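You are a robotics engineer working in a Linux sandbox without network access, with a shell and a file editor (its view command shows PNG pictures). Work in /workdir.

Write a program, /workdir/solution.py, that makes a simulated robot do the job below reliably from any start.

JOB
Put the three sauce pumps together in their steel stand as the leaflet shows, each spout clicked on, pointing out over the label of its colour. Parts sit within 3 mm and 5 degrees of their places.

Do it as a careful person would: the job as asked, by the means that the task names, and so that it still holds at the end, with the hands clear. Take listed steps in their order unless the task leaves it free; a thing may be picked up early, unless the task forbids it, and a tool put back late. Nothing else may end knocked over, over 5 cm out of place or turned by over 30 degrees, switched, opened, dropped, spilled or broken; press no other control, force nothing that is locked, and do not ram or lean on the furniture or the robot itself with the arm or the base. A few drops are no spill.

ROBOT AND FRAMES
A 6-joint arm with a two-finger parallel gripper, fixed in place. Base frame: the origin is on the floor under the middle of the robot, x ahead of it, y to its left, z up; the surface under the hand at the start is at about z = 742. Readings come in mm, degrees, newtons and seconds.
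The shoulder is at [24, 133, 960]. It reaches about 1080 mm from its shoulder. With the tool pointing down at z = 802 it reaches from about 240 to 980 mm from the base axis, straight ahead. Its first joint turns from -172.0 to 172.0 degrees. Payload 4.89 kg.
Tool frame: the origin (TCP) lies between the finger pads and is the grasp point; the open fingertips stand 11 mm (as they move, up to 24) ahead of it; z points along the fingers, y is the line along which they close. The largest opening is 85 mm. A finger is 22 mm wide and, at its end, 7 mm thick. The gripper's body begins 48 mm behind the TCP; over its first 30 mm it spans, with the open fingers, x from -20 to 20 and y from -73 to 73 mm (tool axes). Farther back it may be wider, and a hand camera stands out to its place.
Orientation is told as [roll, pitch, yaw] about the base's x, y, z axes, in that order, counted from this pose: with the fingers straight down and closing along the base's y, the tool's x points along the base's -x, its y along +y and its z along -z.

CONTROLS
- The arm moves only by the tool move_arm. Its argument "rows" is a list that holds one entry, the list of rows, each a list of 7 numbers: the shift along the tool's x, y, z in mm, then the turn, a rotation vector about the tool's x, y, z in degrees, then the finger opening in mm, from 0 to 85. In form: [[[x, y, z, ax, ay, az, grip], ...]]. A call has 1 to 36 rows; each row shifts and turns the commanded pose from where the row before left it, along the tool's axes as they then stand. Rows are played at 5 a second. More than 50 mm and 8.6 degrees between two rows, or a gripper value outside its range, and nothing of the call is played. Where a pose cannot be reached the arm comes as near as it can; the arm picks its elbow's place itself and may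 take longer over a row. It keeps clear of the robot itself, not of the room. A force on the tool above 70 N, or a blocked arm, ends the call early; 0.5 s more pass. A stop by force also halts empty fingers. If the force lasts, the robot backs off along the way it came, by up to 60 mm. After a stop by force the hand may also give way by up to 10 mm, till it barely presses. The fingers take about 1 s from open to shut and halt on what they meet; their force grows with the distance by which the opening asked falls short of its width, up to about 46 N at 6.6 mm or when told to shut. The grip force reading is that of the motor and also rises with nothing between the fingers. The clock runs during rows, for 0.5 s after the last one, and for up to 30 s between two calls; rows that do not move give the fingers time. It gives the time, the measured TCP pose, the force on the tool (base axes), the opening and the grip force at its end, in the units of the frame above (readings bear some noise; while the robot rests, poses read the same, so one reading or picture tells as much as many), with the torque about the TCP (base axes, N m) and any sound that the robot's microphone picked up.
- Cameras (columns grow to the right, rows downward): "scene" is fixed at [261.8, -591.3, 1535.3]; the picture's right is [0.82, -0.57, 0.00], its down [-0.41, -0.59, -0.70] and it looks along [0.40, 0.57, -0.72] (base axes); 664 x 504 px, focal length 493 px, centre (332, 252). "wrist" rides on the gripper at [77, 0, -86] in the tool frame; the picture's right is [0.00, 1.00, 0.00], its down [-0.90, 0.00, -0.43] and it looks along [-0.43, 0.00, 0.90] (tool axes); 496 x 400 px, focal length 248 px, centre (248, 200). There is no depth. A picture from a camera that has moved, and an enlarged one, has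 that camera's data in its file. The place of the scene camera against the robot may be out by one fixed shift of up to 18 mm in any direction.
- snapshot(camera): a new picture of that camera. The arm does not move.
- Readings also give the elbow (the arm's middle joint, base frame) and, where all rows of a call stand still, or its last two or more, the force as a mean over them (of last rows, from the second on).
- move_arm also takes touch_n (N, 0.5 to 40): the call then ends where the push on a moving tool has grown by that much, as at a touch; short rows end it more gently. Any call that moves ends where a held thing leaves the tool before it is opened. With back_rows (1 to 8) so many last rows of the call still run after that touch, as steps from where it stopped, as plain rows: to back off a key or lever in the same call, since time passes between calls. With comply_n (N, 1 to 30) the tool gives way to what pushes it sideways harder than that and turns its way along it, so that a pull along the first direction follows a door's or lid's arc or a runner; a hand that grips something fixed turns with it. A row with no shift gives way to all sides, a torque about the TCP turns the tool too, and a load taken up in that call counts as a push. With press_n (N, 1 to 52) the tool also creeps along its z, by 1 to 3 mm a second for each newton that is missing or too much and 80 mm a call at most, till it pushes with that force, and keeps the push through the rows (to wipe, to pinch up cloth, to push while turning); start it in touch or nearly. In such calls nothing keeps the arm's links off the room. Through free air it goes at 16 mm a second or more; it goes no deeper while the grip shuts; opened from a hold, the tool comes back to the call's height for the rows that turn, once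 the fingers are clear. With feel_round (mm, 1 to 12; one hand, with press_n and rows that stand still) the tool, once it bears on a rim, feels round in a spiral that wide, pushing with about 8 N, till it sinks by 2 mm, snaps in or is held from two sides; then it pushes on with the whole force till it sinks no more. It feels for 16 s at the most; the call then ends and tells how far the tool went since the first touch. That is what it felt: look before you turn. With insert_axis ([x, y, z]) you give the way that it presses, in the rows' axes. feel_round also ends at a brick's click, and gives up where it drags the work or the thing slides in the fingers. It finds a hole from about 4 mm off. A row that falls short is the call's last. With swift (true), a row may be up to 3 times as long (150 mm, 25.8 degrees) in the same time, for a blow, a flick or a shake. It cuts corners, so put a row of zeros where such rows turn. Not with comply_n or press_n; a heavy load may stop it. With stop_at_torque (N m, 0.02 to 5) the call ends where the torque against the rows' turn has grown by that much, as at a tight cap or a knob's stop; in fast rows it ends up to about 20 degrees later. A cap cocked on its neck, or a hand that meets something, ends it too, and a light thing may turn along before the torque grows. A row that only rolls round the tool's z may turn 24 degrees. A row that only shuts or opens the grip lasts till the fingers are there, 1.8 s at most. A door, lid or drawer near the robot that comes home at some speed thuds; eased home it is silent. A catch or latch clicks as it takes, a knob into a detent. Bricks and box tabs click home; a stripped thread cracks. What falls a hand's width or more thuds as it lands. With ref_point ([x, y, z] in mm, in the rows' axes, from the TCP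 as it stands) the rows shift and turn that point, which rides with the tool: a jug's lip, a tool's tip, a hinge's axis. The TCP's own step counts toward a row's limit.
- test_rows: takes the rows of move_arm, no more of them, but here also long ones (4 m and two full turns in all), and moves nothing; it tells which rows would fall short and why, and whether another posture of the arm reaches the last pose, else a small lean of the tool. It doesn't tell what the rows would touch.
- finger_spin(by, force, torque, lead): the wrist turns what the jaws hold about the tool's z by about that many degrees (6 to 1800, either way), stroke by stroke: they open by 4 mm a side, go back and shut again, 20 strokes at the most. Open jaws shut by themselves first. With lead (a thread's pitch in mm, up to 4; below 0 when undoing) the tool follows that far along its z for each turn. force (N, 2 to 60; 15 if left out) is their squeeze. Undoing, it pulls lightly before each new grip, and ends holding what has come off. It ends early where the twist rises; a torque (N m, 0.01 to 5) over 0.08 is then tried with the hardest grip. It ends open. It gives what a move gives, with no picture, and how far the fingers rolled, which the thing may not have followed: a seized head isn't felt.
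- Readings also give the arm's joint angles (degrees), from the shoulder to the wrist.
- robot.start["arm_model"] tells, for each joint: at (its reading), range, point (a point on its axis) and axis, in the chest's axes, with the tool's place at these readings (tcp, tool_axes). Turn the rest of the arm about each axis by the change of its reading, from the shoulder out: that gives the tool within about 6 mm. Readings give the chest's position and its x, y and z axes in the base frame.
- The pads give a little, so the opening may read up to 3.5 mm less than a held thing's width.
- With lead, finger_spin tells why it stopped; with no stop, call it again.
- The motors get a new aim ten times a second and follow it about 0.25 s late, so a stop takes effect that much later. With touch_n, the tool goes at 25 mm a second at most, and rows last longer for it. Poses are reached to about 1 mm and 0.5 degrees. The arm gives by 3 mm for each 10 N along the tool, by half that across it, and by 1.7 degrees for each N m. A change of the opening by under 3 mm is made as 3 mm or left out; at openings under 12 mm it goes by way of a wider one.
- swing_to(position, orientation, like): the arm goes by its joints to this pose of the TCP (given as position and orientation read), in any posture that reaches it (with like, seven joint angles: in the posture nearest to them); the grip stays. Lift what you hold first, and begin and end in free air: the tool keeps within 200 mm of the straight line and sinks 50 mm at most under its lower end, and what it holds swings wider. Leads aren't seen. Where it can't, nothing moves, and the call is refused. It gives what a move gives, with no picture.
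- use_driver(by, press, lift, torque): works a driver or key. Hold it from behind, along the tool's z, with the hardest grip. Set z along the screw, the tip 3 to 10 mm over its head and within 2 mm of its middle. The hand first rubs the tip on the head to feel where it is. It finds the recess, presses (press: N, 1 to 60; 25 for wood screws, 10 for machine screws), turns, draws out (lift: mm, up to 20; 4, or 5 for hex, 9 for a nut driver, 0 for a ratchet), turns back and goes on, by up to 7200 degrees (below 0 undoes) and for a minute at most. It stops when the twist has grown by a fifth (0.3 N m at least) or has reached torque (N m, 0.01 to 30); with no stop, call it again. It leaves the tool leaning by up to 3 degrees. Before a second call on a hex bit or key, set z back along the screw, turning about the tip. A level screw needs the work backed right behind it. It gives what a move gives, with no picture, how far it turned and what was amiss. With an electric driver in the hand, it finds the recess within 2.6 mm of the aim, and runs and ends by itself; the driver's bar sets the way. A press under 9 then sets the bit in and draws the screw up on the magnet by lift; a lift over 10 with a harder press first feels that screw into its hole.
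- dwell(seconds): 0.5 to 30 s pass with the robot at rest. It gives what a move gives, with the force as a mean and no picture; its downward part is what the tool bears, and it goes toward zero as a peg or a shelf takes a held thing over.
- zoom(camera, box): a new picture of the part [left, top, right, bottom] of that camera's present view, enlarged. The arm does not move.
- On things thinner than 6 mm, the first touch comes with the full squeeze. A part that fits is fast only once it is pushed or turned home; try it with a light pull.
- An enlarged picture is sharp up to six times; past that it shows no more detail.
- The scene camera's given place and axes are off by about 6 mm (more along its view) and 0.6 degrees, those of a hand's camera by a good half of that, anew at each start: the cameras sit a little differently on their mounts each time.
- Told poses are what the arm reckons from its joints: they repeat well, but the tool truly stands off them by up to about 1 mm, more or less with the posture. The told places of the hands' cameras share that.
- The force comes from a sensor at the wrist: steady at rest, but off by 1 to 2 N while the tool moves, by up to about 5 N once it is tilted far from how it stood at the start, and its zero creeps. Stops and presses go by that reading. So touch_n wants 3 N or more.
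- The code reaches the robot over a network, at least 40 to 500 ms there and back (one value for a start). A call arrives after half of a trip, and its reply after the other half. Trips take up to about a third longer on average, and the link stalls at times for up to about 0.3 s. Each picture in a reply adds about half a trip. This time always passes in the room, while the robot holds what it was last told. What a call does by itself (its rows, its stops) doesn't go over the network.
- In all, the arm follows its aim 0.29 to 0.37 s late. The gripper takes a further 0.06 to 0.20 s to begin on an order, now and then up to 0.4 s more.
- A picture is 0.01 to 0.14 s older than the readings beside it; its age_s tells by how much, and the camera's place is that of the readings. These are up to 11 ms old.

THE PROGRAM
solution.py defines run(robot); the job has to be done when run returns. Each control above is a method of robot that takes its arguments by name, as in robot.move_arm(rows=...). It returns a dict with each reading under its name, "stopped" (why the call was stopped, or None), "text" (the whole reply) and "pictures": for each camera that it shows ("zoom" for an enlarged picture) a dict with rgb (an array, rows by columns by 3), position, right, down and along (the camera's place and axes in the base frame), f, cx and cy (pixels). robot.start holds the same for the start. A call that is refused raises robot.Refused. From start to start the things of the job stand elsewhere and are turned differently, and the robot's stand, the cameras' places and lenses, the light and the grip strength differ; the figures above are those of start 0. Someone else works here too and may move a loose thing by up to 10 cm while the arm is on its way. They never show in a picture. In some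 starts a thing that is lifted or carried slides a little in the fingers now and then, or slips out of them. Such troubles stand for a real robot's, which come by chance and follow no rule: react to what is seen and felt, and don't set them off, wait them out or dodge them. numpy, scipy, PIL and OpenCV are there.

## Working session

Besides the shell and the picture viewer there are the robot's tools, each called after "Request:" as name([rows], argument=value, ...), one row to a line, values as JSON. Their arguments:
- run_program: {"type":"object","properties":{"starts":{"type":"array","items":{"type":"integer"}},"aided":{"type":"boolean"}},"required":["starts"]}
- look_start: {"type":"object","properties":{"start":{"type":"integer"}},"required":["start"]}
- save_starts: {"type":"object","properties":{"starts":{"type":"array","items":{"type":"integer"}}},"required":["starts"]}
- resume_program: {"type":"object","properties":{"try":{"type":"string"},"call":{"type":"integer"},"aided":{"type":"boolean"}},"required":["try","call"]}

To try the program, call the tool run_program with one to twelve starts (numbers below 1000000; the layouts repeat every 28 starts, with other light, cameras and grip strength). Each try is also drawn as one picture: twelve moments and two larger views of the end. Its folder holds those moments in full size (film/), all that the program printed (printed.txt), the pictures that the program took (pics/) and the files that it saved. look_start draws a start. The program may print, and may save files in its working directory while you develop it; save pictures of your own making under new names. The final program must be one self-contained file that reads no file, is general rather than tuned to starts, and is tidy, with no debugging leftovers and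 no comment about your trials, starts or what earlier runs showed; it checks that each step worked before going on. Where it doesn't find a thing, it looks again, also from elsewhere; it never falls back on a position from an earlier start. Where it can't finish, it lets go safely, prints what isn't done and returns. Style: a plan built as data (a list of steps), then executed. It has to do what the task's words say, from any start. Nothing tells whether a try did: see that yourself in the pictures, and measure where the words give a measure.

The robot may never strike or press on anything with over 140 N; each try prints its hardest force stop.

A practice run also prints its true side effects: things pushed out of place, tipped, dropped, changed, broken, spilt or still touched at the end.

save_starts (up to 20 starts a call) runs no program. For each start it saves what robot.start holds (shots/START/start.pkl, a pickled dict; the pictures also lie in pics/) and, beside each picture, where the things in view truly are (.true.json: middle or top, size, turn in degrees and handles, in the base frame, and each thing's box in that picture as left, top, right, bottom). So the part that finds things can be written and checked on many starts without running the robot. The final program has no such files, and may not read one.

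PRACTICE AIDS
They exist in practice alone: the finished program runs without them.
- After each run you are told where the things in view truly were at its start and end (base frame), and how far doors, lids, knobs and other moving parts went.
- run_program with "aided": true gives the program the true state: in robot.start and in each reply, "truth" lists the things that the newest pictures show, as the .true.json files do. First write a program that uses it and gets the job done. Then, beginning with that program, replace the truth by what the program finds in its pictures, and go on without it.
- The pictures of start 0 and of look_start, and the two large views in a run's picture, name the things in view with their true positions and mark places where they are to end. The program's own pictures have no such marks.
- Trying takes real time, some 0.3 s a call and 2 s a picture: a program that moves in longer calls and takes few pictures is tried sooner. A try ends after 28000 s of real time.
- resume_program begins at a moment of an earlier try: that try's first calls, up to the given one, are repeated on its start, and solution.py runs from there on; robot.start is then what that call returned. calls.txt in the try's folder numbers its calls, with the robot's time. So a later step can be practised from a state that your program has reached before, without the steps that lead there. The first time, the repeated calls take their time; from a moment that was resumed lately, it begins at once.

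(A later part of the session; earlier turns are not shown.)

```bash
cd /workdir; cat src/c_vision.py
```

```text
# ---------------------------------------------------------------- seeing

class Picture:
    """A picture, its camera (off its told place by mount), and what of the hand was in front of it."""

    def __init__(self, data, mount=pose(), white=1.0, hand=None):
        self.told = pose(*data["position"])
        axes = np.array([data["right"], data["down"], data["along"]], float).T
        self.told[:3, :3] = Rotation.from_matrix(axes).as_matrix()
        self.T = self.told @ mount
        self.f, self.middle = data["f"], np.array([data["cx"], data["cy"]]) - 0.5
        self.white, self.hand = white, hand
        self.smooth = cv2.GaussianBlur(np.asarray(data["rgb"], np.float32), (0, 0), 0.8)
        self.size = np.array(self.smooth.shape[1::-1])
        self.slopes = [cv2.Sobel(self.smooth, cv2.CV_32F, dx, 1 - dx, scale=0.125) for dx in (1, 0)]
        strength = norm(np.dstack(self.slopes), axis=2)
        self.noise = max(0.35, float(np.percentile(strength[self.smooth.max(2) < 245], 30)))

    def local(self, points):
        return (points - self.T[:3, 3]) @ self.T[:3, :3]

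    def pixels(self, points):
        q = self.local(points)
        return self.middle + self.f * q[..., :2] / np.maximum(q[..., 2:], 1.0)

    def sees(self, points, others=()):
        """Which points lie in the picture, hidden neither by the hand nor by other bodies."""
        uv = self.pixels(points)
        seen = ((uv > 3) & (uv < self.size - 4)).all(1)
        eye = self.T[:3, 3]
        for shape, T in [*others, *([self.hand] if self.hand else [])]:
            rays, to_body = unit(points - eye), apply(T, shape.centre) - eye
            near = seen & (norm(np.cross(rays, to_body), axis=1) < shape.radius)
            if near.any():
                back = inv(T)
                seen[near] = ~shape.hides(apply(back, points[near]), apply(back, eye))
        return seen

    def colours(self, points, others=()):
        """The colours at those of the points that show."""
        uv = np.round(self.pixels(points[self.sees(points, others)])).astype(int)
        return self.smooth[uv[:, 1], uv[:, 0]] / self.white

    def share(self, shape, T, others=()):
        """How much of a body's outline the picture ought to show."""
        return self.sees(apply(T, shape.seen_from(apply(inv(T), self.T[:3, 3]))[0]), others).mean()

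    def edge_field(self, corner, shape, cell):
        """Edge directions (as doubled angles) and a weight of 1 where the picture shows a level grid."""
        x, y = np.meshgrid(*((np.arange(0, n, 4) + 1.5) * cell for n in shape[::-1]))
        shown = self.sees(apply(corner, np.c_[x.ravel(), y.ravel(), 0 * x.ravel()])).reshape(x.shape)
        shown = cv2.resize(cv2.erode(np.float32(shown), np.ones((2, 2))), None, fx=4, fy=4)[:shape[0], :shape[1]]
        left, top, width, height = cv2.boundingRect(np.uint8(shown > 0))
        field = np.dstack([shown] * 3)
        if width:
            step = cell / 2
            plane = inv(self.T) @ corner @ pose(left * cell - step / 2, top * cell - step / 2)
            lens = np.c_[np.diag([self.f, self.f, 0])[:, :2], [*self.middle, 1]]
            stride = step * self.f / max(self.T[2, 3] - corner[2, 3], 30)
            source = cv2.GaussianBlur(self.smooth, (0, 0), 0.4 * stride) if stride > 1.5 else self.smooth
            flat = cv2.warpPerspective(source, lens @ plane[:3, [0, 1, 3]] * [step, step, 1], (2 * width, 2 * height),
                                       flags=cv2.INTER_LINEAR | cv2.WARP_INVERSE_MAP, borderMode=cv2.BORDER_REPLICATE)
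            gx, gy = (cv2.Sobel(flat, cv2.CV_32F, dx, 1 - dx, scale=0.125) for dx in (1, 0))
            xx, yy, xy = (cv2.transform(a * b, np.ones((1, 3))) for a, b in ((gx, gx), (gy, gy), (gx, gy)))
            floor = np.float32(2.5 * self.noise * min(stride, 1.0)) ** 2
            weight = 1 / (0.6 * (xx + yy) + 0.6 * cv2.GaussianBlur(xx + yy, (0, 0), 3) + floor)
            directions = cv2.merge([(xx - yy) * weight, 2 * xy * weight])
            field[top:top + height, left:left + width, :2] *= cv2.resize(directions, (width, height),
                                                                         interpolation=cv2.INTER_AREA)
        return field

    def misfit(self, points, directions, reach):
        """Match model edge points to picture edges up to about reach (mm) away.

        Gives each point's offset in mm, its edge strength (0 to 1), and the direction
        in space in which moving the point makes the offset grow.
        """
        uv, q = self.pixels(points), self.local(points)
        along = unit(self.pixels(points + 0.1 * directions) - uv)
        across = np.c_[-along[:, 1], along[:, 0]]
        scale = self.f / q[:, 2]
        width = np.maximum(reach * scale, 1.2)
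        steps = np.arange(-np.ceil(1.6 * width.max()) - 1, np.ceil(1.6 * width.max()) + 1.5)
        line = uv[:, None] + across[:, None] * steps[:, None]
        gx, gy = (sum(cv2.remap(g, (line + k * along[:, None]).astype(np.float32), None, cv2.INTER_CUBIC,
                                borderMode=cv2.BORDER_REPLICATE) for k in (-1.5, 0, 1.5)) / 3
                  for g in self.slopes)
        normal, tangent = (norm(gx * d[:, 0, None, None] + gy * d[:, 1, None, None], axis=2)
                           for d in (across, along))
        a, b, c = normal[:, :-2], normal[:, 1:-1], normal[:, 2:]
        offset = steps[1:-1] + 0.5 * (a - c) / np.minimum(a - 2 * b + c, -1e-6)
        clear = np.maximum(b - 1.5 * tangent[:, 1:-1], 0) * ((b >= a) & (b >= c)) / self.noise
        best = np.argmax(np.sqrt(clear) * np.exp(-0.5 * (offset / width[:, None]) ** 2), 1)
        row = np.arange(len(points))
        strength = np.clip((clear[row, best] - 1.0) / 2.0, 0, 1)
        outward = np.c_[across, -(across * q[:, :2]).sum(1) / q[:, 2]] @ self.T[:3, :3].T
        return np.where(strength > 0, -offset[row, best] / scale, 0), strength, outward, scale


def matches(picture, shape, T, others, reach):
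    """Weighted edge matches of a shape in a picture, or None where it is out of view."""
    points, directions = shape.seen_from(apply(inv(T), picture.T[:3, 3]))
    points, directions = apply(T, points), directions @ T[:3, :3].T
    seen = picture.sees(points, others)
    if seen.sum() < 12:
        return None
    points = points[seen]
    offset, strength, outward, scale = picture.misfit(points, directions[seen], reach)
    blur = 0.15 + 0.4 / scale
    weight = strength / (1 + (offset / (0.4 * reach + blur)) ** 2) ** 2 / blur ** 2 / 8
    support = strength / (1 + (offset / (1.6 * blur)) ** 4)
    return points, offset, outward, weight, support


def leverage(frame, points, outward):
    """How the offsets change with a small twist given in a frame."""
    arm, push = apply(inv(frame), points), outward @ frame[:3, :3]
    return np.c_[push, np.radians(np.cross(arm, push))]


def fit(shape, T, pictures, slack, others=(), frame=None, reach=(3, 2, 1.2, 0.7, 0.5)):
    """Fit a shape's edges to pictures; gives its pose and the share of its edges that show.

    slack is how far it may be expected to shift along and turn about the axes of frame.
    """
    frame = pose(*apply(T, shape.centre)) if frame is None else frame
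    stiffness, v, support = 1 / np.square(slack), np.zeros(6), []
    for r in (*reach, reach[-1]):
        now = nudged(T, frame, v)
        H, g, support = np.diag(stiffness), stiffness * v, []
        for picture in pictures:
            found = matches(picture, shape, now, others, r)
            if found:
                points, offset, outward, weight, shown = found
                J = leverage(frame @ pose(*v[:3]), points, outward)
                H, g = H + J.T @ (J * weight[:, None]), g + J.T @ (offset * weight)
                support.append(shown)
        v -= np.linalg.solve(H, g)
    support = np.concatenate(support) if support else np.zeros(1)
    return nudged(T, frame, v), support.sum() / (len(support) + 10)


def best_fit(shape, T, pictures, slack, others, frame, reach=(3, 2, 1.2, 0.7, 0.5)):
    """Like fit, but it starts anew a few steps aside along each free axis, as long as that helps."""
    steps = [k * step for step in np.diag([3.5, 3.5, 3.5, 5, 5, 4.5])[np.array(slack) >= 2]
             for k in both_ways(1, 2)]
    best = fit(shape, T, pictures, slack, others, frame, reach)
    for _ in range(3):
        other = max((fit(shape, nudged(best[0], frame, step), pictures, slack, others, frame, reach)
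                     for step in steps), key=lambda f: f[1])
        if other[1] < best[1] + 0.03:
            break
        best = other
    return best


@lru_cache(maxsize=None)
def stencil(kind, rest, yaw, cell):
    """What edge_field gives round a thing that rests so, turned by yaw."""
    T = kind.resting(rest, yaw)
    points, directions = kind.shape.seen_from(apply(inv(T), [0.01, 0.02, 5000]))
    points, directions = apply(T, points), directions @ T[:3, :3].T
    half = int(kind.shape.radius / cell) + 3
    image = np.zeros((2 * half + 1, 2 * half + 1, 2 * len(rest.levels)), np.float32)
    angle = 2 * np.arctan2(directions[:, 0], -directions[:, 1])
    u, v = np.round(points[:, :2] / cell + half).astype(int).T
    count = 0
    for k, level in enumerate(rest.levels):
        near = (abs(points[:, 2] - level) < 4.5) & (abs(directions[:, 2]) < 0.4)
        np.add.at(image, (v[near], u[near], 2 * k), np.cos(angle[near]))
        np.add.at(image, (v[near], u[near], 2 * k + 1), np.sin(angle[near]))
        count += near.sum()
    return cv2.GaussianBlur(image, (0, 0), 0.6) / np.float32(count)


def spot(kind, rest, pictures, area, reach, cell=2.0):
    """Poses of a thing resting so, likeliest first, up to reach (x, y) from the pose area."""
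    half = int(kind.shape.radius / cell) + 3
    nx, ny = (int(r / cell) for r in reach)
    shape, layers = (2 * (ny + half) + 1, 2 * (nx + half) + 1), []
    for level in rest.levels:
        corner = area @ pose(-(nx + half) * cell, -(ny + half) * cell, level)
        total = sum(p.edge_field(corner, shape, cell) for p in pictures)
        layers.append(total[..., :2] / np.maximum(total[..., 2:], 1.0 + 0.5 * (len(pictures) > 2)))
    layers = np.dstack(layers).astype(np.float32)
    turns = int(np.radians(rest.period) * kind.shape.radius / cell / 2.2) + 1
    best, best_yaw = -1.0, 0.0
    for yaw in np.arange(turns) * rest.period / turns:
        score = cv2.matchTemplate(layers, stencil(kind, rest, yaw, cell), cv2.TM_CCORR)
        best, best_yaw = np.maximum(best, score), np.where(score > best, yaw, best_yaw)
    while best.max() > 0.05:
        v, u = np.unravel_index(np.argmax(best), best.shape)
        yield area @ kind.resting(rest, best_yaw[v, u], (u - nx) * cell, (v - ny) * cell)
        cv2.circle(best, (int(u), int(v)), int(10 / cell), -1.0, -1)


def find_mat(pictures, cell=8.0):
    """The pose of the blue mat, or None."""
    x, y = np.meshgrid(np.arange(-300, 1500, cell), np.arange(-1300, 1300, cell))
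    points = np.dstack([x, y, np.full_like(x, TABLE_Z)])
    votes, views = 0.0, 0.0
    for p in pictures:
        tint = np.log((p.smooth[..., 2] + 4) / (p.smooth[..., 0] + 4))
        blue = (tint > np.percentile(tint, 30) + 0.27) & (p.smooth[..., 2] < 1.3 * np.percentile(p.smooth, 70))
        uv = p.pixels(points).astype(np.float32)
        votes = votes + cv2.remap(np.float32(blue), uv, None, cv2.INTER_LINEAR)
        views = views + cv2.remap(np.ones(blue.shape, np.float32), uv, None, cv2.INTER_LINEAR)
    blue = np.float32(np.minimum(2 * votes / np.maximum(views, 1), 1) * (np.hypot(x, y) < 1150))
    near = np.dstack([*np.meshgrid(*[np.arange(-60, 61) * cell] * 2), np.full((121, 121), -0.5)])
    found = []
    for yaw in np.arange(-90, 90, 2.0):
        gap = MAT.shape.gap(apply(pose(yaw=-yaw), near.reshape(-1, 3))).reshape(121, 121)
        match = cv2.filter2D(blue, -1, np.float32(2.0 * (gap < 0) - (gap < 50)))
        _, score, _, (u, v) = cv2.minMaxLoc(match)
        found.append((score / (gap < 0).sum(), x[v, u], y[v, u], yaw))
    share, x, y, yaw = max(found)
    if share < 0.25:
        return None
    T = pose(x, y, TABLE_Z, yaw=heading([x, y]) + wrap(yaw - heading([x, y]), 180))
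    return fit(MAT.shape, T, pictures, [15, 15, 0.5, 0.1, 0.1, 2], reach=(10, 7, 5, 3, 2))[0]


def find_leaflet(pictures, mat):
    """The leaflet stands somewhere along the mat's far edge."""
    fits = [fit(LEAFLET.shape, mat @ pose(174, y), pictures, [0.1, 30, 0.1, 0.01, 0.01, 0.05],
                reach=(16, 10, 6, 4)) for y in range(-120, 61, 30)]
    return max(fits, key=lambda f: f[1])[0]


def calibrate(pictures, stand):
    """Fit the stand and the wrist camera's mounting error together; gives both, and the fit's score."""
    stiffness = 1 / np.square([3, 3, 5, 0.5, 0.5, 0.5, 10, 10, 0.03, 0.5, 0.5, 3])
    frame = pose(*stand[:2, 3], TABLE_Z + 50, yaw=heading(stand[:, 0]))

    def refine(v, reaches):
        for reach in reaches:
            H, g, support = np.diag(stiffness), stiffness * v, [np.zeros(10)]
            now = frame @ twist(v[6:]) @ pose(z=-50)
            for picture in pictures:
                picture.T = picture.told @ twist(v[:6])
                found = matches(picture, STAND.shape, now, (), reach)
                if found:
                    points, offset, outward, weight, shown = found
                    J = np.c_[-leverage(picture.T, points, outward), leverage(frame, points, outward)]
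                    H, g = H + J.T @ (J * weight[:, None]), g + J.T @ (offset * weight)
                    support.append(shown)
            v = v - np.linalg.solve(H, g)
        return v, np.concatenate(support).mean()

    rough = [refine(np.r_[0, 0, depth, 0, 0, 0, x, y, 0, 0, 0, 0], (6, 4, 3, 2, 2))
             for depth, x, y in itertools.product((0, -8, 8), (0, -8, 8), (0, -6, 6, -12, 12))]
    v, score = refine(max(rough, key=lambda r: r[1])[0], (2, 1.2, 0.8, 0.5, 0.5, 0.5))
    return twist(v[:6]), frame @ twist(v[6:]) @ pose(z=-50), score


def white_point(pictures):
    """The colour cast of a camera: most of what is bright on the bench is grey or white."""
    colours = np.vstack([p.smooth[::4, ::4].reshape(-1, 3) for p in pictures])
    colours = colours[colours.max(1) < 245]
    colours = colours[colours.sum(1) >= np.percentile(colours.sum(1), 55)]
    return np.median(colours / colours.mean(1, keepdims=True), axis=0)


def painted(kind, T, pictures, others=()):
    """The name of the colour that a thing shows; None where that rules out its kind."""
    if not kind.paint:
        return ""
    colours = np.vstack([p.colours(apply(T, kind.paint), others) for p in pictures])
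    if len(colours) == 0:
        return None
    red, green, blue = np.median(colours, axis=0)
    if kind is LID:
        return "" if max(red, green, blue) < 110 and blue < 1.3 * red + 6 else None
    if red < 1.15 * blue + 4:
        return None
    hue = 60 * (green - blue) / (red - blue)
    return min(HUES, key=lambda name: abs(HUES[name] - hue))


def read_labels(pictures, stand):
    """The stand's pose with its labels toward -y, and their colours by bay; or None."""
    def facing(view):
        return -unit(apply(inv(view[1]), view[0].T[:3, 3]) - [0, -66, 25])[1]

    patch = np.array(list(itertools.product(range(-28, 29, 7), [-66.5], (15, 20, 30, 35))))
    views = sorted(itertools.product(pictures, (stand, stand @ pose(yaw=180))), key=facing, reverse=True)
    for picture, T in (view for view in views if facing(view) > 0.2):
        samples = [picture.colours(apply(T, patch + [x, 0, 0])) for x in BAYS]
        if min(map(len, samples)) >= 10:
            red, green, blue = np.array([np.median(s, axis=0) for s in samples]).T + 5
            reddest, yellowest = np.argmax(red / green), np.argmax(green / blue)
            if reddest != yellowest and min((red / green)[reddest], (green / blue)[yellowest]) > 1.45:
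                return T, [{reddest: "red", yellowest: "yellow"}.get(bay, "brown") for bay in range(3)]
    return None
```

```bash
cd /workdir; cat src/d_arm.py src/e_bench.py
```

```text
# ---------------------------------------------------------------- the arm

DOWN = pose(pitch=180)
CAMERA = pose(77, 0, -86) @ pose(pitch=-25.5) @ pose(yaw=90)
SHOULDER = np.array([60.0, 0.0, 960.0])
UPPER_ARM, FOREARM, SIDESTEP, WRIST, FLANGE = 425.0, 392.0, 134.0, 100.0, 242.0
ROOMY = 20.0
GIVE = 0.3


@dataclass
class Posture:
    bearing: float
    roll: float
    span: float
    links: np.ndarray


def posture(T):
    """How the arm stands for a tool pose, or None where it can't."""
    centre = T[:3, 3] - FLANGE * T[:3, 2]
    radius = norm((centre - SHOULDER)[:2])
    if radius < 225 or T[2, 2] > -0.3:
        return None
    bearing = heading(centre - SHOULDER) - np.degrees(np.arcsin(SIDESTEP / radius))
    left = pose(yaw=bearing)[:3, 1]
    outward = unit(np.cross(T[:3, 2], left))
    wrist = centre - WRIST * outward - SIDESTEP * left
    span, roll = norm(wrist - SHOULDER), heading([-outward @ T[:3, 0], outward @ T[:3, 1]])
    if not 150 < span < UPPER_ARM + FOREARM - 6 or abs(roll) > 168:
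        return None
    ahead = (wrist - SHOULDER) / span
    along = (span ** 2 + UPPER_ARM ** 2 - FOREARM ** 2) / (2 * span)
    elbow = SHOULDER + along * ahead + np.sqrt(UPPER_ARM ** 2 - along ** 2) * np.cross(ahead, left)
    corner = wrist + SIDESTEP * left
    links = np.vstack([np.linspace(elbow, wrist, 6), wrist - 20 * left, (wrist + corner) / 2, corner, centre])
    return Posture(bearing, roll, span, links)


def clearance(movers, obstacles, limit=ROOMY):
    """The least distance between two groups of bodies, up to limit."""
    for (a, Ta), (b, Tb) in itertools.product(movers, obstacles):
        relative = inv(Tb) @ Ta
        if b.nearest(apply(relative, [a.centre]), a.radius + limit) < a.radius + limit:
            limit = b.nearest(apply(relative, a.hull), limit)
            limit = a.nearest(apply(inv(relative), b.hull), limit)
    return limit


def room_for(T, opening, obstacles, load=None):
    """The clearance of arm, hand and load at a tool pose; below 0 where the arm can't be."""
    arm = posture(T)
    if arm is None:
        return -100.0
    movers = [(hand_shape(opening), T)] + ([(load[0], T @ load[1])] if load else [])
    least = min(shape.nearest(apply(inv(at), arm.links), 65 + ROOMY) for shape, at in obstacles) - 65
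    return clearance(movers, obstacles, least)


def between(A, B, step, turn=8.0):
    """Poses along the straight way from A to B, turning the way round that the wrist allows."""
    yaw_a, yaw_b = heading(A[:, 1]), heading(B[:, 1])
    a, b = posture(A), posture(B)
    expected = (b.bearing - b.roll) - (a.bearing - a.roll) if a and b else 0.0
    swing = expected + wrap(yaw_b - yaw_a - expected)
    lean = untwist(inv(A) @ pose(yaw=-swing) @ B)[3:]
    n = int(max(norm(B[:3, 3] - A[:3, 3]) / step, (abs(swing) + norm(lean)) / turn)) + 1
    poses = []
    for s in np.arange(1, n + 1) / n:
        poses.append(pose(yaw=s * swing) @ A @ twist(np.r_[0, 0, 0, s * lean]))
        poses[-1][:3, 3] = (1 - s) * A[:3, 3] + s * B[:3, 3]
    return poses


def overhead(T, z, inward):
    """T lifted to the height z, and drawn toward the base by inward or as far as reach demands."""
    toward = unit((SHOULDER - T[:3, 3]) * [1, 1, 0])
    for d in range(inward, inward + 300, 15):
        lifted = pose(*(d * toward + (z - T[2, 3]) * UP)) @ T
        if posture(lifted):
            break
    return lifted


def route(start, goal, opening, obstacles, load=None):
    """Waypoints of a clear way to goal, or None."""
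    @lru_cache(maxsize=None)
    def room(key):
        return room_for(np.frombuffer(key).reshape(4, 4), opening, obstacles, load)

    def clear(A, B, need):
        return all(room(T.tobytes()) >= need for T in between(A, B, 15.0 if need < ROOMY - 2 else 30.0))

    at_start, at_goal = room(start.tobytes()) - 1, room(goal.tobytes()) - 1
    if at_goal < 0:
        return None
    far = norm(goal[:3, 3] - start[:3, 3]) > 60
    if clear(start, goal, max(min(at_start, at_goal), (ROOMY - 1) * far)):
        return [goal]
    for rise, inward in sorted(itertools.product(range(0, 330, 30), (0, 70, 160)), key=sum):
        z = max(start[2, 3], goal[2, 3]) + rise
        a, b = overhead(start, z, inward), overhead(goal, z, inward)
        if (min(room(a.tobytes()), room(b.tobytes())) >= ROOMY - 1 and clear(a, b, ROOMY - 1)
                and clear(start, a, min(at_start, 4)) and clear(b, goal, min(at_goal, 4))):
            return [a, b, goal]
    return None


def looking_at(point, distance, yaw, slant):
    """The tool pose from which the wrist camera looks at a point, slant degrees off the plumb."""
    return pose(*point, yaw=yaw) @ pose(pitch=-slant) @ DOWN @ pose(z=-distance, yaw=90) @ inv(CAMERA)


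class Arm:
    """The robot's controls, by poses. held is the part in the fingers, hold how it lies there."""

    def __init__(self, robot):
        self.robot, self.grip, self.heard = robot, 85, ""
        self.mount, self.white = pose(), 1.0
        self.held, self.hold, self.tare = None, None, 0.0
        self.note(robot.start)

    @property
    def in_hand(self):
        return self.T @ self.hold.H

    @property
    def push(self):
        """How hard the hand presses down."""
        return self.force[2] - self.tare

    def call(self, control, **arguments):
        try:
            return getattr(self.robot, control)(**arguments)
        except self.robot.Refused as refusal:
            raise Trouble(f"{control} was refused: {refusal}") from refusal

    def note(self, reply):
        self.T = pose(*reply["position"], *reply["orientation"]) @ DOWN
        self.opening, self.force = reply["opening"], np.array(reply["ft_force"])
        self.stopped = reply["stopped"]
        self.heard += "".join(line for line in reply["text"].splitlines() if line.startswith("heard"))

    def play(self, rows, **options):
        for first in range(0, len(rows), 36):
            before = self.T
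            batch = [[*map(float, row), float(self.grip)] for row in rows[first:first + 36]]
            self.note(self.call("move_arm", rows=[batch], **options))
            if self.held:
                self.check_hold(before)
            if self.stopped:
                return False
        return True

    def check_hold(self, before):
        """Where the held part has gone, note it as lost under the last stretch of the way."""
        shut = self.hold.grip.width > 6 and self.opening < self.grip + 1.5
        if shut or "left the tool" in (self.stopped or ""):
            back = (before - self.T)[:2, 3]
            x, y = self.in_hand[:2, 3] + back * min(0.5, 100 / (norm(back) + 1))
            part, self.held = self.held, None
            part.T, part.lost = raised(part.kind.resting(part.kind.rests[0], 0, x, y), TABLE_Z), True
            raise Trouble(f"the {part.name} slipped out of the fingers")

    def move(self, *waypoints, step=45.0, **options):
        """Go through the waypoints; tells whether the arm got there without being stopped."""
        poses = [self.T]
        for goal in waypoints:
            poses += between(poses[-1], goal, step)
        poses += [poses[-1]] * 2
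        return self.play([untwist(inv(a) @ b) for a, b in zip(poses, poses[1:])], **options)

    def ease(self):
        """Take the weight of the arm off what it presses on."""
        if self.push > 4:
            self.move(raised(self.T, GIVE * self.push))

    def fingers(self, opening):
        self.grip = int(np.clip(opening, 0, 85))
        self.play([np.zeros(6)])

    def picture(self, points=None):
        """A wrist picture; enlarged round points, if they are given."""
        if points is None:
            data = self.call("snapshot", camera="wrist")["pictures"]["wrist"]
        else:
            lens = self.robot.start["pictures"]["wrist"]
            size = np.array(lens["rgb"].shape[1::-1])
            seen = apply(inv(self.T @ CAMERA), points)
            uv = size / 2 + lens["f"] * seen[:, :2] / seen[:, 2:]
            half = size / 2 * np.clip(((np.ptp(uv, axis=0) + 24) / size).max(), 0.4, 1)
            middle = np.clip((uv.min(0) + uv.max(0)) / 2, half, size - half)
            window = [int(round(n)) for n in (*(middle - half), *(middle + half))]
            data = self.call("zoom", camera="wrist", box=window)["pictures"]["zoom"]
        return Picture(data, self.mount, self.white, (hand_shape(round(self.opening)), self.T))

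    def scene(self):
        return Picture(self.call("snapshot", camera="scene")["pictures"]["scene"])


# ---------------------------------------------------------------- the bench

TABLE = Shape([box(-1500, 1500, -1500, 1500, -50, 0, shows=False)], mesh=3000), pose(z=TABLE_Z)
CLUTTER = Shape([box(-420, 370, -560, 550, 0, 115, shows=False)], mesh=50)
FAINT, LIKELY, SURE = 0.2, 0.33, 0.4
PERCHES = (14, 30, 50, 100)
DRAINED = {BARREL: -31, PLUNGER: 31}


def level(T):
    """The pose on the table under T, turned as T is."""
    return pose(*T[:2, 3], TABLE_Z, yaw=heading(T[:, 0]))


def apart(A, B, kind):
    """How far two poses of a thing differ, in mm and degrees, up to its symmetry."""
    D = inv(A) @ B
    spin = abs(wrap(heading(D[:, 0]), kind.period)) if kind.period else 0.0
    return norm(apply(D, kind.shape.centre) - kind.shape.centre), max(tilt(D), spin)


def best_first(things):
    """Fits in the order of their scores; one that is askew has to be clearly better."""
    return sorted(things, key=lambda t: 0.06 * t.askew - t.score)


class Bench:
    """What stands where, and the looking that keeps it up to date."""

    def __init__(self, arm):
        self.arm, self.mat, self.fixed, self.labels = arm, None, [], []
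        self.stand, self.drainer = Thing(STAND), Thing(DRAINER)
        self.loose = [Thing(kind, colour=colour if kind is SPOUT else "") for kind in STACK for colour in HUES]
        self.stacks = [[] for _ in BAYS]
        self.overview, self.sweeps = [], itertools.cycle([(0, 400), (45, 350), (-60, 380)])

    @property
    def things(self):
        return [self.stand, self.drainer, *self.loose, *sum(self.stacks, [])]

    def bodies(self, *without):
        """Everything that is known to stand about, but for some things and the held part."""
        return self.fixed + [t.body for t in self.things if t.T is not None and t not in (*without, self.arm.held)]

    def travel(self, goal):
        """Go to a tool pose by a clear way; tells whether there is one."""
        arm = self.arm
        load = (arm.held.kind.shape, arm.hold.H) if arm.held else None
        way = route(arm.T, goal, round(arm.opening), [TABLE, *self.bodies()], load)
        if way and not arm.move(*way):
            raise Trouble("the arm was stopped on its way")
        return bool(way)

    def view(self, point, distance, yaw=None, slants=(10, 25, 40, 55)):
        """A list with the wrist picture of a point, from the first place that the arm can get to."""
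        yaw = heading(point) - 12 if yaw is None else yaw
        for farther, aside, slant in itertools.product((0, 60, 120), (0, 30, -30), slants):
            T = looking_at(point, distance + farther, yaw + aside, slant)
            if room_for(T, round(self.arm.opening), self.bodies()) >= ROOMY - 1 and self.travel(T):
                return [self.arm.picture()]
        return []

    def views(self, point, distance):
        """Pictures from three sides in which a point shows well clear of the fingers."""
        return [picture for yaw in heading(point) + np.array([-12, 58, -82])
                for picture in self.view(point + apply(pose(yaw=yaw), [0.2 * distance, 0, 0]), distance, yaw,
                                         (30, 15, 42, 55))]

    def sweep(self):
        """Pictures of the whole bench, each time from other places."""
        shift, distance = next(self.sweeps)
        spots = [(-150, y) for y in (-300, -80, 140, 340)] + [(130, y) for y in (350, 140, -100, -330)]
        return [picture for x, y in spots
                for picture in self.view(apply(self.mat, [x + shift, y + shift, 0]), distance)]

    def find_room(self):
        """Find the mat, and with it the walls. All on the bench counts as an obstacle for now."""
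        arm, pictures = self.arm, [self.arm.scene()]
        for turn in (-30, 60, -30):
            self.mat = find_mat(pictures)
            if self.mat is not None:
                self.fixed = [(ROOM, self.mat), *[(LEAFLET.shape, self.mat @ pose(174, y)) for y in (-160, 100)],
                              (CLUTTER, self.mat)]
                return
            arm.move(pose(z=30, yaw=turn) @ arm.T, touch_n=10)
            pictures += [arm.scene(), arm.picture()]
        raise Trouble("the mat isn't to be seen")

    def find_stand(self):
        """Find the stand and read its labels; the wrist camera is calibrated on it."""
        self.stand.lost, self.overview = True, self.sweep()
        mat = find_mat(self.overview)
        self.mat = self.mat if mat is None else level(mat)
        self.fixed = [(ROOM, self.mat), (LEAFLET.shape, find_leaflet(self.overview, self.mat)), (CLUTTER, self.mat)]
        self.discover([STAND], self.overview, least=FAINT)
        if self.stand.lost:
            raise Trouble("the stand isn't to be seen")
        close = []
        for turn, slants in ((90, (38, 28)), (180, (12, 25)), (270, (38, 28)), (0, (12, 25))):
            close += self.view(self.stand.centre, 290, heading(self.stand.T[:, 0]) + turn, slants)
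        mount, T, score = calibrate(close, self.stand.T)
        print("   stand", round(self.stand.score, 2), round(score, 2), len(close), np.round(untwist(mount), 1))
        if len(close) < 2 or score < 0.58:
            raise Trouble("the stand isn't to be made out")
        self.arm.white = white_point(self.overview)
        self.overview += close
        for picture in self.overview:
            picture.T, picture.white = picture.told @ mount, self.arm.white
        labels = read_labels(self.overview, T)
        if not labels:
            raise Trouble("the labels can't be read")
        self.arm.mount, (self.stand.T, self.labels) = mount, labels

    def find_parts(self):
        """Find the loose parts; from then on the arm may come down among them."""
        for again in (False, True, True):
            if any(t.lost for t in self.things):
                pictures = self.sweep() if again else self.overview
                self.discover([DRAINER], pictures)
                self.discover(STACK, pictures)
                print("   parts", [(t.name, round(float(t.score), 2)) for t in self.things])
        self.fixed = self.fixed[:2]

    def examine(self, thing, T, pictures, askew=False, fitter=fit):
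        """A thing of this one's kind as it fits the pictures near the pose T."""
        others = self.bodies(thing, *[t for t in self.things if t.lost or t.kind is DRAINER])
        frame = pose(*apply(T, thing.kind.shape.centre * [1, 1, askew or tilt(T) > 45]))
        slack = [4, 4, 6, 8, 8, 8] if askew else [4, 4, 0.15, 0.5, 0.5, 6]
        T, score = fitter(thing.kind.shape, T, pictures, slack, others, frame,
                          reach=(4, 3, 2, 1.2, 0.8) if self.labels else (6, 4, 3))
        return Thing(thing.kind, T, score, painted(thing.kind, T, pictures, others), askew=askew)

    def vacant(self, kind, T):
        """Whether such a thing can be there, on this bench and in no other thing's place."""
        centre = apply(T, kind.shape.centre)
        there = apply(inv(self.mat), centre)[:2]
        bodies = self.fixed[:2] + [t.body for t in self.things if not t.lost and kind is not STAND]
        return ((there > BENCH_LOW) & (there < BENCH_HIGH)).all() and all(
            shape.gap(apply(inv(at), [centre]))[0] > 4 for shape, at in bodies)

    def area(self, near, reach):
        """The middle and the half sizes of the table round a point, or of the whole bench."""
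        if near is None:
            return self.mat @ pose(*(BENCH_LOW + BENCH_HIGH) / 2), (BENCH_HIGH - BENCH_LOW) / 2
        return pose(*near[:2], TABLE_Z), (reach, reach)

    def guesses(self, kind, rests, pictures, area, reach, count):
        """Likely poses of a thing in the drainer, or resting in one of these ways on an area."""
        if kind in DRAINED and not self.drainer.lost:
            holes = [self.drainer.T @ pose(DRAINED[kind], y, 4) for y in (-62, 0, 62)]
            yield from (T for T in holes if self.vacant(kind, T))
        for rest in rests:
            spots = itertools.islice(spot(kind, rest, pictures, area, reach, 2.0 + 2 * (kind is STAND)), 150)
            for T in itertools.islice((T for T in spots if self.vacant(kind, T)
                                       and painted(kind, T, pictures) is not None), count):
                yield T
                if rest.period == 360 and kind is not SPOUT:
                    yield nudged(T, pose(*apply(T, kind.shape.centre)), [0, 0, 0, 0, 0, 180])

    def flat_fits(self, thing, rests, pictures, near, reach):
        """Fits of a thing that rests on the table; those that lie on their side get a second look."""
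        found = [self.examine(thing, T, pictures)
                 for T in self.guesses(thing.kind, rests, pictures, *self.area(near, reach), 6)]
        lying = best_first(t for t in found if abs(tilt(t.T) - 90) < 45 and t.score > FAINT / 2)
        return found + [self.examine(thing, t.T, pictures, fitter=best_fit) for t in lying[:4]]

    def discover(self, kinds, pictures, near=None, least=LIKELY):
        """Look in pictures for lost things of these kinds that rest as usual, near a point or anywhere."""
        lost = [t for t in self.things if t.lost and t.kind in kinds]
        found = [new for kind, thing in {t.kind: t for t in lost}.items()
                 for new in self.flat_fits(thing, [r for r in kind.rests if r.usual], pictures, near, 140)]
        for new in best_first(found):
            like = [t for t in lost if t.lost and t.kind is new.kind and t.colour == new.colour]
            if like and new.score > least and self.vacant(new.kind, new.T):
                thing = min(like, key=lambda t: 1e3 if t.T is None else norm(t.centre - new.centre))
                self.put(thing, new.T)
                thing.score, thing.askew = new.score, False

    def sightings(self, thing, pictures, near, reach):
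        """Fits of a thing that may lie anyhow, also on top of others or leaning on them; the best first."""
        kind, (area, size) = thing.kind, self.area(near, reach)
        found = self.flat_fits(thing, kind.rests, pictures, near, reach)
        if kind in STACK and max((t.score for t in found), default=0) < 0.7:
            found += [self.examine(thing, T, pictures, True) for height in PERCHES
                      for T in self.guesses(kind, kind.rests, pictures, raised(area, height), size, 2)]
            found += [self.examine(thing, nudged(t.T, pose(*t.centre), [0, 0, 8, *lean, 0]), pictures, True)
                      for t in best_first(found)[:3] for lean in itertools.product((-18, 0, 18), repeat=2)]
            found += [self.examine(thing, t.T, pictures, True, best_fit) for t in best_first(found)[:2]]
        return best_first(t for t in found if t.colour == thing.colour and self.vacant(kind, t.T))

    def search(self, thing, pictures, near=None):
        """Look in pictures for a lost thing that may lie anyhow; the likeliest places are checked from close by."""
        checked = []
        for guess in self.sightings(thing, pictures, near, 220):
            if len(checked) < 3 and guess.score > FAINT and all(norm(guess.centre - c) > 50 for c in checked):
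                checked.append(guess.centre)
                close = self.views(guess.centre, 130 + 1.5 * thing.kind.shape.radius)
                for new in self.sightings(thing, close, guess.centre, 40)[:1] if close else ():
                    print("SEARCH", thing.name, np.round(guess.centre), round(guess.score, 2), np.round(new.centre), round(tilt(new.T)), round(new.score, 2), new.askew, round(heading(new.T[:, 2])))
                    if new.score > SURE:
                        self.put(thing, new.T)
                        thing.askew = new.askew
                        return

    def put(self, thing, T):
        """Note a thing's new pose; what is in the stand goes along with it."""
        if thing is self.stand and self.labels:
            T = min(T, T @ pose(yaw=180), key=lambda A: -A[:, 0] @ thing.T[:, 0])
            for part in sum(self.stacks, []):
                part.T = T @ inv(thing.T) @ part.T
        thing.T, thing.lost = T, False

    def refresh(self, picture, *without):
        """Check the things that a picture shows well; gives those that are gone from it."""
        gone = []
        for thing in [self.stand, self.drainer, *self.loose]:
            if thing.lost or thing in without or norm(thing.centre - picture.T[:3, 3]) > 380:
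                continue
            if picture.share(*thing.body, self.bodies(thing, self.drainer)) > 0.7:
                new = self.examine(thing, thing.T, [picture], thing.askew)
                if new.score < FAINT:
                    new = self.examine(thing, thing.T, [picture], thing.askew, best_fit)
                if new.score < FAINT:
                    print("GONE", thing.name, round(new.score, 2))
                    thing.lost = True
                    gone.append(thing)
                elif new.score > SURE and (thing is not self.stand or apart(thing.T, new.T, STAND)[0] > 2):
                    self.put(thing, new.T)
        return gone

    def find_near(self, thing, pictures=()):
        """Look for a lost thing round its last place: in the pictures at hand, then from three sides."""
        near = np.r_[thing.centre[:2], TABLE_Z + 30]
        if pictures:
            self.discover([thing.kind], pictures, near, SURE)
        if thing.lost:
            pictures = self.views(near, 340)
            if pictures:
                self.search(thing, pictures, near)

    def find(self, thing):
        """Look for a lost thing round its last place, and then all over the bench."""
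        if thing.T is not None:
            self.find_near(thing)
        for _ in range(2):
            if thing.lost:
                self.search(thing, self.sweep())
        if thing.lost:
            raise Trouble(f"a {thing.name} isn't to be seen")
```

```bash
cd /workdir; cat src/f_grips.py src/h_plan.py
```

```text
# ---------------------------------------------------------------- choosing grips

STAND_OFF, LIFT, HOVER = 70.0, 35.0, 22.0
REGRIP = 500.0


@dataclass(eq=False)
class Hold:
    """How a part lies in the fingers: H is its pose in the tool's frame."""
    H: np.ndarray
    grip: Grip
    cost: float

    @property
    def open(self):
        return round(self.grip.width + 14)


@dataclass(eq=False)
class Place:
    """Where a part lies or is to be put, the thing that bears it, and how deep it goes in."""
    T: np.ndarray
    support: Thing = None
    entry: float = 0.0
    cost: float = 0.0


@lru_cache(maxsize=None)
def holds(kind):
    """The ways of holding a part, up to its symmetry."""
    found = []
    for grip in kind.grips:
        tip = fingertip(grip.width)
        for turn, lean in itertools.product(grip.turns, grip.leans):
            tool = grip.at @ pose(yaw=turn) @ pose(pitch=-lean) @ DOWN @ pose(z=grip.depth - tip)
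            tool = raised(tool, max(0, grip.floor - apply(tool, [[11, 0, tip], [-11, 0, tip]])[:, 2].min()))
            hold = Hold(inv(tool), grip, grip.cost + grip.seats * abs(lean) * (0.6 if lean > 0 else 0.9))
            if clearance([(hand_shape(hold.open), tool)], [(kind.walls or kind.shape, pose())]) > 0.5:
                found.append(hold)
    return found


def alike(kind, T):
    """The poses in which a part lies just as at T."""
    return [T @ pose(yaw=yaw) for yaw in range(0, 360, int(kind.period) or 15)]


def turned_like(kind, T, model):
    """The pose in which a part lies just as at T, turned as nearly as can be like model."""
    spin = heading((inv(T) @ model)[:, 0])
    return T @ pose(yaw=spin - (wrap(spin, kind.period) if kind.period else 0))


def strain(tool):
    """How awkward a tool pose is for the arm."""
    arm = posture(tool)
    if arm is None or abs(arm.roll) > 162:
        return np.inf
    return 0.08 * abs(arm.roll) + max(0, arm.span - 785) + 0.3 * tilt(tool @ DOWN) + 100 * abs(tool[2, 1])


def access(tool, opening, rise, obstacles, beneath):
    """The cost of taking the hand to a tool pose, and from there back or up by rise."""
    poses = [tool, tool @ pose(z=-STAND_OFF), tool @ pose(z=-STAND_OFF / 2), raised(tool, rise)]
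    cost, room = max(map(strain, poses)), ROOMY
    if cost == np.inf or clearance([(hand_shape(opening), tool)], beneath) < 1:
        return np.inf
    for T in poses:
        room = min(room, room_for(T, opening, obstacles))
        if room < 2:
            return np.inf
    return cost + 0.25 * (ROOMY - room) ** 2


def cheapest(options, rough, exact):
    """The least exact cost and its option, trying the options in the order of a lower bound."""
    best, choice = np.inf, None
    for bound, option in sorted(((rough(o), o) for o in options), key=lambda pair: pair[0]):
        if bound >= best - 3:
            break
        cost = exact(option)
        if cost < best:
            best, choice = cost, option
    return best, choice


class Transfer:
    """The ways of taking a part from where it lies to a goal."""

    def __init__(self, bench, part, goal):
        self.bench, self.part, self.kind, self.goal = bench, part, part.kind, goal
        seated = norm((part.T - goal.T)[:2, 3]) < 10
        self.here = Place(part.T, goal.support, goal.entry) if seated else Place(part.T)

    def cost(self, place, hold, T):
        """The cost of having the hand on the part while that has the pose T at a place."""
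        beneath = [TABLE] + ([place.support.body] if place.support else [])
        return access(T @ inv(hold.H), hold.open, max(LIFT, place.entry + HOVER),
                      self.bench.bodies(self.part, place.support), beneath)

    def at(self, place, hold):
        """The least cost of having the hand on the part at a place, and the part's pose then."""
        return cheapest(alike(self.kind, place.T), lambda T: strain(T @ inv(hold.H)),
                        lambda T: self.cost(place, hold, T))

    def direct(self):
        """The cost and the hold of the best single move to the goal."""
        def rough(hold):
            return hold.cost + sum(min(strain(T @ inv(hold.H)) for T in alike(self.kind, place.T))
                                   for place in (self.here, self.goal))

        def exact(hold):
            taking = self.at(self.here, hold)[0]
            return taking if taking == np.inf else hold.cost + taking + self.at(self.goal, hold)[0]

        return cheapest([hold for hold in holds(self.kind) if hold.grip.seats], rough, exact)

    def stopovers(self):
        """For each of a few free spots on the table, the ways in which the part can be set down there."""
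        points = apply(self.bench.mat, list(itertools.product(range(-330, 121, 30), range(-350, 421, 35), [8])))
        room = np.min([shape.gap(apply(inv(T), points)) for shape, T in self.bench.bodies(self.part)], axis=0)
        reach = norm((points - SHOULDER)[:, :2], axis=1)
        rank = 4 * np.minimum(room, 150) - 2 * np.maximum(abs(reach - 560) - 120, 0)
        rank -= 0.2 * norm(points - self.part.centre, axis=1)
        spots = []
        for k in np.argsort(-rank):
            if room[k] > self.kind.shape.radius + 10 and all(norm(points[k] - p) > 80 for p in spots):
                spots.append(points[k])
        return [[Place(raised(self.kind.resting(rest, yaw, x, y), TABLE_Z), cost=REGRIP + rest.cost)
                 for rest in self.kind.rests for yaw in range(0, int(rest.period) or 1, 30)]
                for x, y, _ in spots[:4]]

    def first_move(self):
        """The hold and the place of the next move: to the goal, or to where the part can be regripped."""
        hold = self.direct()[1]
        if hold:
            return hold, self.goal
        options = holds(self.kind)
        gripping = np.array([hold.cost for hold in options])
        taking = gripping + [self.at(self.here, hold)[0] for hold in options]
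        seating = np.array([self.at(self.goal, hold)[0] if hold.grip.seats else np.inf for hold in options])
        for stops in self.stopovers() if taking.min() < np.inf else ():
            there, onward = np.array([[self.at(stop, hold)[0] for hold in options] for stop in stops]), seating
            for _ in range(3):
                from_stop = (there + gripping + onward).min(1) + [stop.cost for stop in stops]
                onward = np.minimum(seating, (there + from_stop[:, None]).min(0))
            total = taking + there + from_stop[:, None]
            if total.min() < np.inf:
                s, h = np.unravel_index(np.argmin(total), total.shape)
                return options[h], stops[s]
        return None, None

    def taking(self, T):
        """The least cost of gripping the part, if it lay at T."""
        return cheapest(holds(self.kind), lambda h: h.cost, lambda h: h.cost + self.at(Place(T), h)[0])[0]


# ---------------------------------------------------------------- pushing

FINGER, STRIDE = 13.0, 15.0
KERB = Solid(165, 390, 15, -50, 50)


def give_way(T, half, point, force, normal, depth):
    """The level pose of a box on its corners after a force at a point has moved that by depth along normal."""
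    lever = point - T[:3, 3]
    spin = np.cross(lever, force)[2] / (half @ half)
    amount = depth / max(normal @ (force + spin * np.cross(UP, lever)), 0.3)
    return pose(*amount * force) @ T @ pose(yaw=np.degrees(amount * spin))


def pushed(T, half, finger, way, mat):
    """The poses of a box after each stride of a finger; it slides along the walls and the mat's edge."""
    for step in itertools.count(1):
        finger = finger + way * STRIDE / 5
        for _ in range(3):
            touch = apply(T, np.clip(apply(inv(T), finger), -half, half))
            normal, depth = unit(touch - finger), FINGER - norm(touch - finger)
            slant = np.clip(wrap(heading(way) - heading(normal)), -28, 28)
            T = give_way(T, half, touch, apply(pose(yaw=slant), normal), normal, max(depth, 0))
            corners = apply(T, mouth(half[0] - 2, half[1] - 2, 0, 0))
            for fence in (KERB, *ROOM.solids[:2]):
                gaps = fence.normals @ apply(inv(mat), corners).T - fence.offsets
                for k in np.flatnonzero(abs(gaps.max(0) + 2.5) < 2.5):
                    normal = mat[:3, :3] @ fence.normals[gaps[:, k].argmax()]
                    T = give_way(T, half, corners[k], normal, normal, -gaps[:, k].max())
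        if step % 5 == 0:
            yield T


def plan_push(bench, part):
    """The push with the shut fingers that does most to make a part grippable, or None.

    Gives the tool's first and last pose, and the pose that the part is to have then.
    """
    transfer, shape, bodies = Transfer(bench, part, Place(part.T)), part.kind.shape, bench.bodies(part)
    frame = pose(*part.centre[:2], TABLE_Z, yaw=heading(part.T[:, np.argmin(abs(part.T[2, :3]))]))
    inner, home = inv(frame) @ part.T, apply(bench.mat, [-120, 0, 0])
    size = np.ptp(apply(inner, shape.corners), axis=0)
    half, tight = size * [0.5, 0.5, 0], clearance([part.body], bodies[1:], 6) - 2
    turns = [yaw for yaw in ALL_ROUND if transfer.taking(frame @ pose(yaw=yaw) @ inner) < np.inf]

    def remoteness(T):
        return 0.08 * norm(T[:3, 3] - home) + 0.3 * max(0, norm(T[:2, 3] - SHOULDER[:2]) - 780)

    def way_to_go(T):
        turn = heading((inv(frame) @ T)[:, 0])
        return min((abs(wrap(turn - yaw)) for yaw in turns), default=180) + remoteness(T)

    pushes = []
    for side, offset, slant in itertools.product((0, 90, 180, 270), (0, 0.8, -0.8), (0, 25, -25)):
        depth, width = np.roll(half[:2], side // 90)
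        finger = frame @ pose(yaw=side) @ pose(-depth - FINGER - 6, offset * width, yaw=slant)
        for k, T in zip(range(1, 14), pushed(frame, half, finger[:3, 3], finger[:3, 0], bench.mat)):
            there = [(shape, T @ inner)]
            if clearance(there, bodies[1:]) < tight or clearance(there, bodies[:1]) < -3:
                break
            pushes += [(finger, k, T)] * (k % 2 and k > 1)

    def stroke(finger, strides, T):
        tip = raised(finger, 0.35 * size[2])
        tools = (tip @ pose(yaw=yaw) @ pose(pitch=lean) @ DOWN @ pose(z=-fingertip(0))
                 for yaw in range(0, 360, 45) for lean in (0, *both_ways(18, 36)))
        for tool in sorted(tools, key=strain):
            poses = [pose(*k * STRIDE * finger[:3, 0]) @ tool for k in range(strides, 0, -2)]
            if (access(tool, 0, LIFT, bodies, [TABLE, part.body]) < np.inf
                    and all(room_for(A, 0, bodies) > 2 for A in [*poses, poses[0] @ pose(z=-STAND_OFF)])):
                return tool, poses[0], T @ inner
        return None

    def cost(push):
        taking, left = transfer.taking(push[2] @ inner), way_to_go(push[2])
        return push[1] + min(taking + 2 * remoteness(push[2]), REGRIP + 3 * left if left < way_to_go(frame) - 6 else np.inf)

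    costs = [cost(push) for push in pushes]
    return next(filter(None, (stroke(*pushes[k]) for k in np.argsort(costs) if costs[k] < np.inf)), None)


# ---------------------------------------------------------------- the plan

@dataclass
class Step:
    """What is to be done, and the action that does it and checks it.

    Stages are taken in their order; the order within a stage is free.
    """
    stage: str
    what: str
    action: Callable
    arguments: tuple = ()


def make_plan(worker):
    bench, bays = worker.bench, range(len(BAYS))
    return [Step("room", "find the bench", bench.find_room),
            Step("stand", "find the stand and read its labels", bench.find_stand),
            Step("parts", "find the parts", bench.find_parts),
            *(Step(kind.name, f"fit the {kind.name} of pump {bay + 1}", worker.fit_part, (kind, bay))
              for kind in STACK for bay in bays),
            *(Step("check", f"look over pump {bay + 1}", worker.fit_part, (SPOUT, bay)) for bay in bays)]


def carry_out(step, worker):
    """Try a step a few times, each time from an empty hand; tells whether it got done."""
    for _ in range(3):
        try:
            step.action(*step.arguments)
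            return True
        except Trouble as trouble:
            print(f"Trouble ({step.what}): {trouble}.")
            worker.recover()
    return False


def execute(plan, worker):
    """Work through a plan, coming back once to what failed in a stage; gives the steps left undone."""
    left = list(plan)
    for _, stage in itertools.groupby(plan, key=lambda step: step.stage):
        steps = list(stage)
        for step in steps * 2:
            if step in left and carry_out(step, worker):
                left.remove(step)
        if any(step in left for step in steps):
            break
    return left


def run(robot):
    worker = Worker(robot)
    left = execute(make_plan(worker), worker)
    left += execute([Step("end", "take the hand away", worker.withdraw)], worker)
    print("Not done: " + "; ".join(step.what for step in left) + "." if left else "All three pumps are together.")
```

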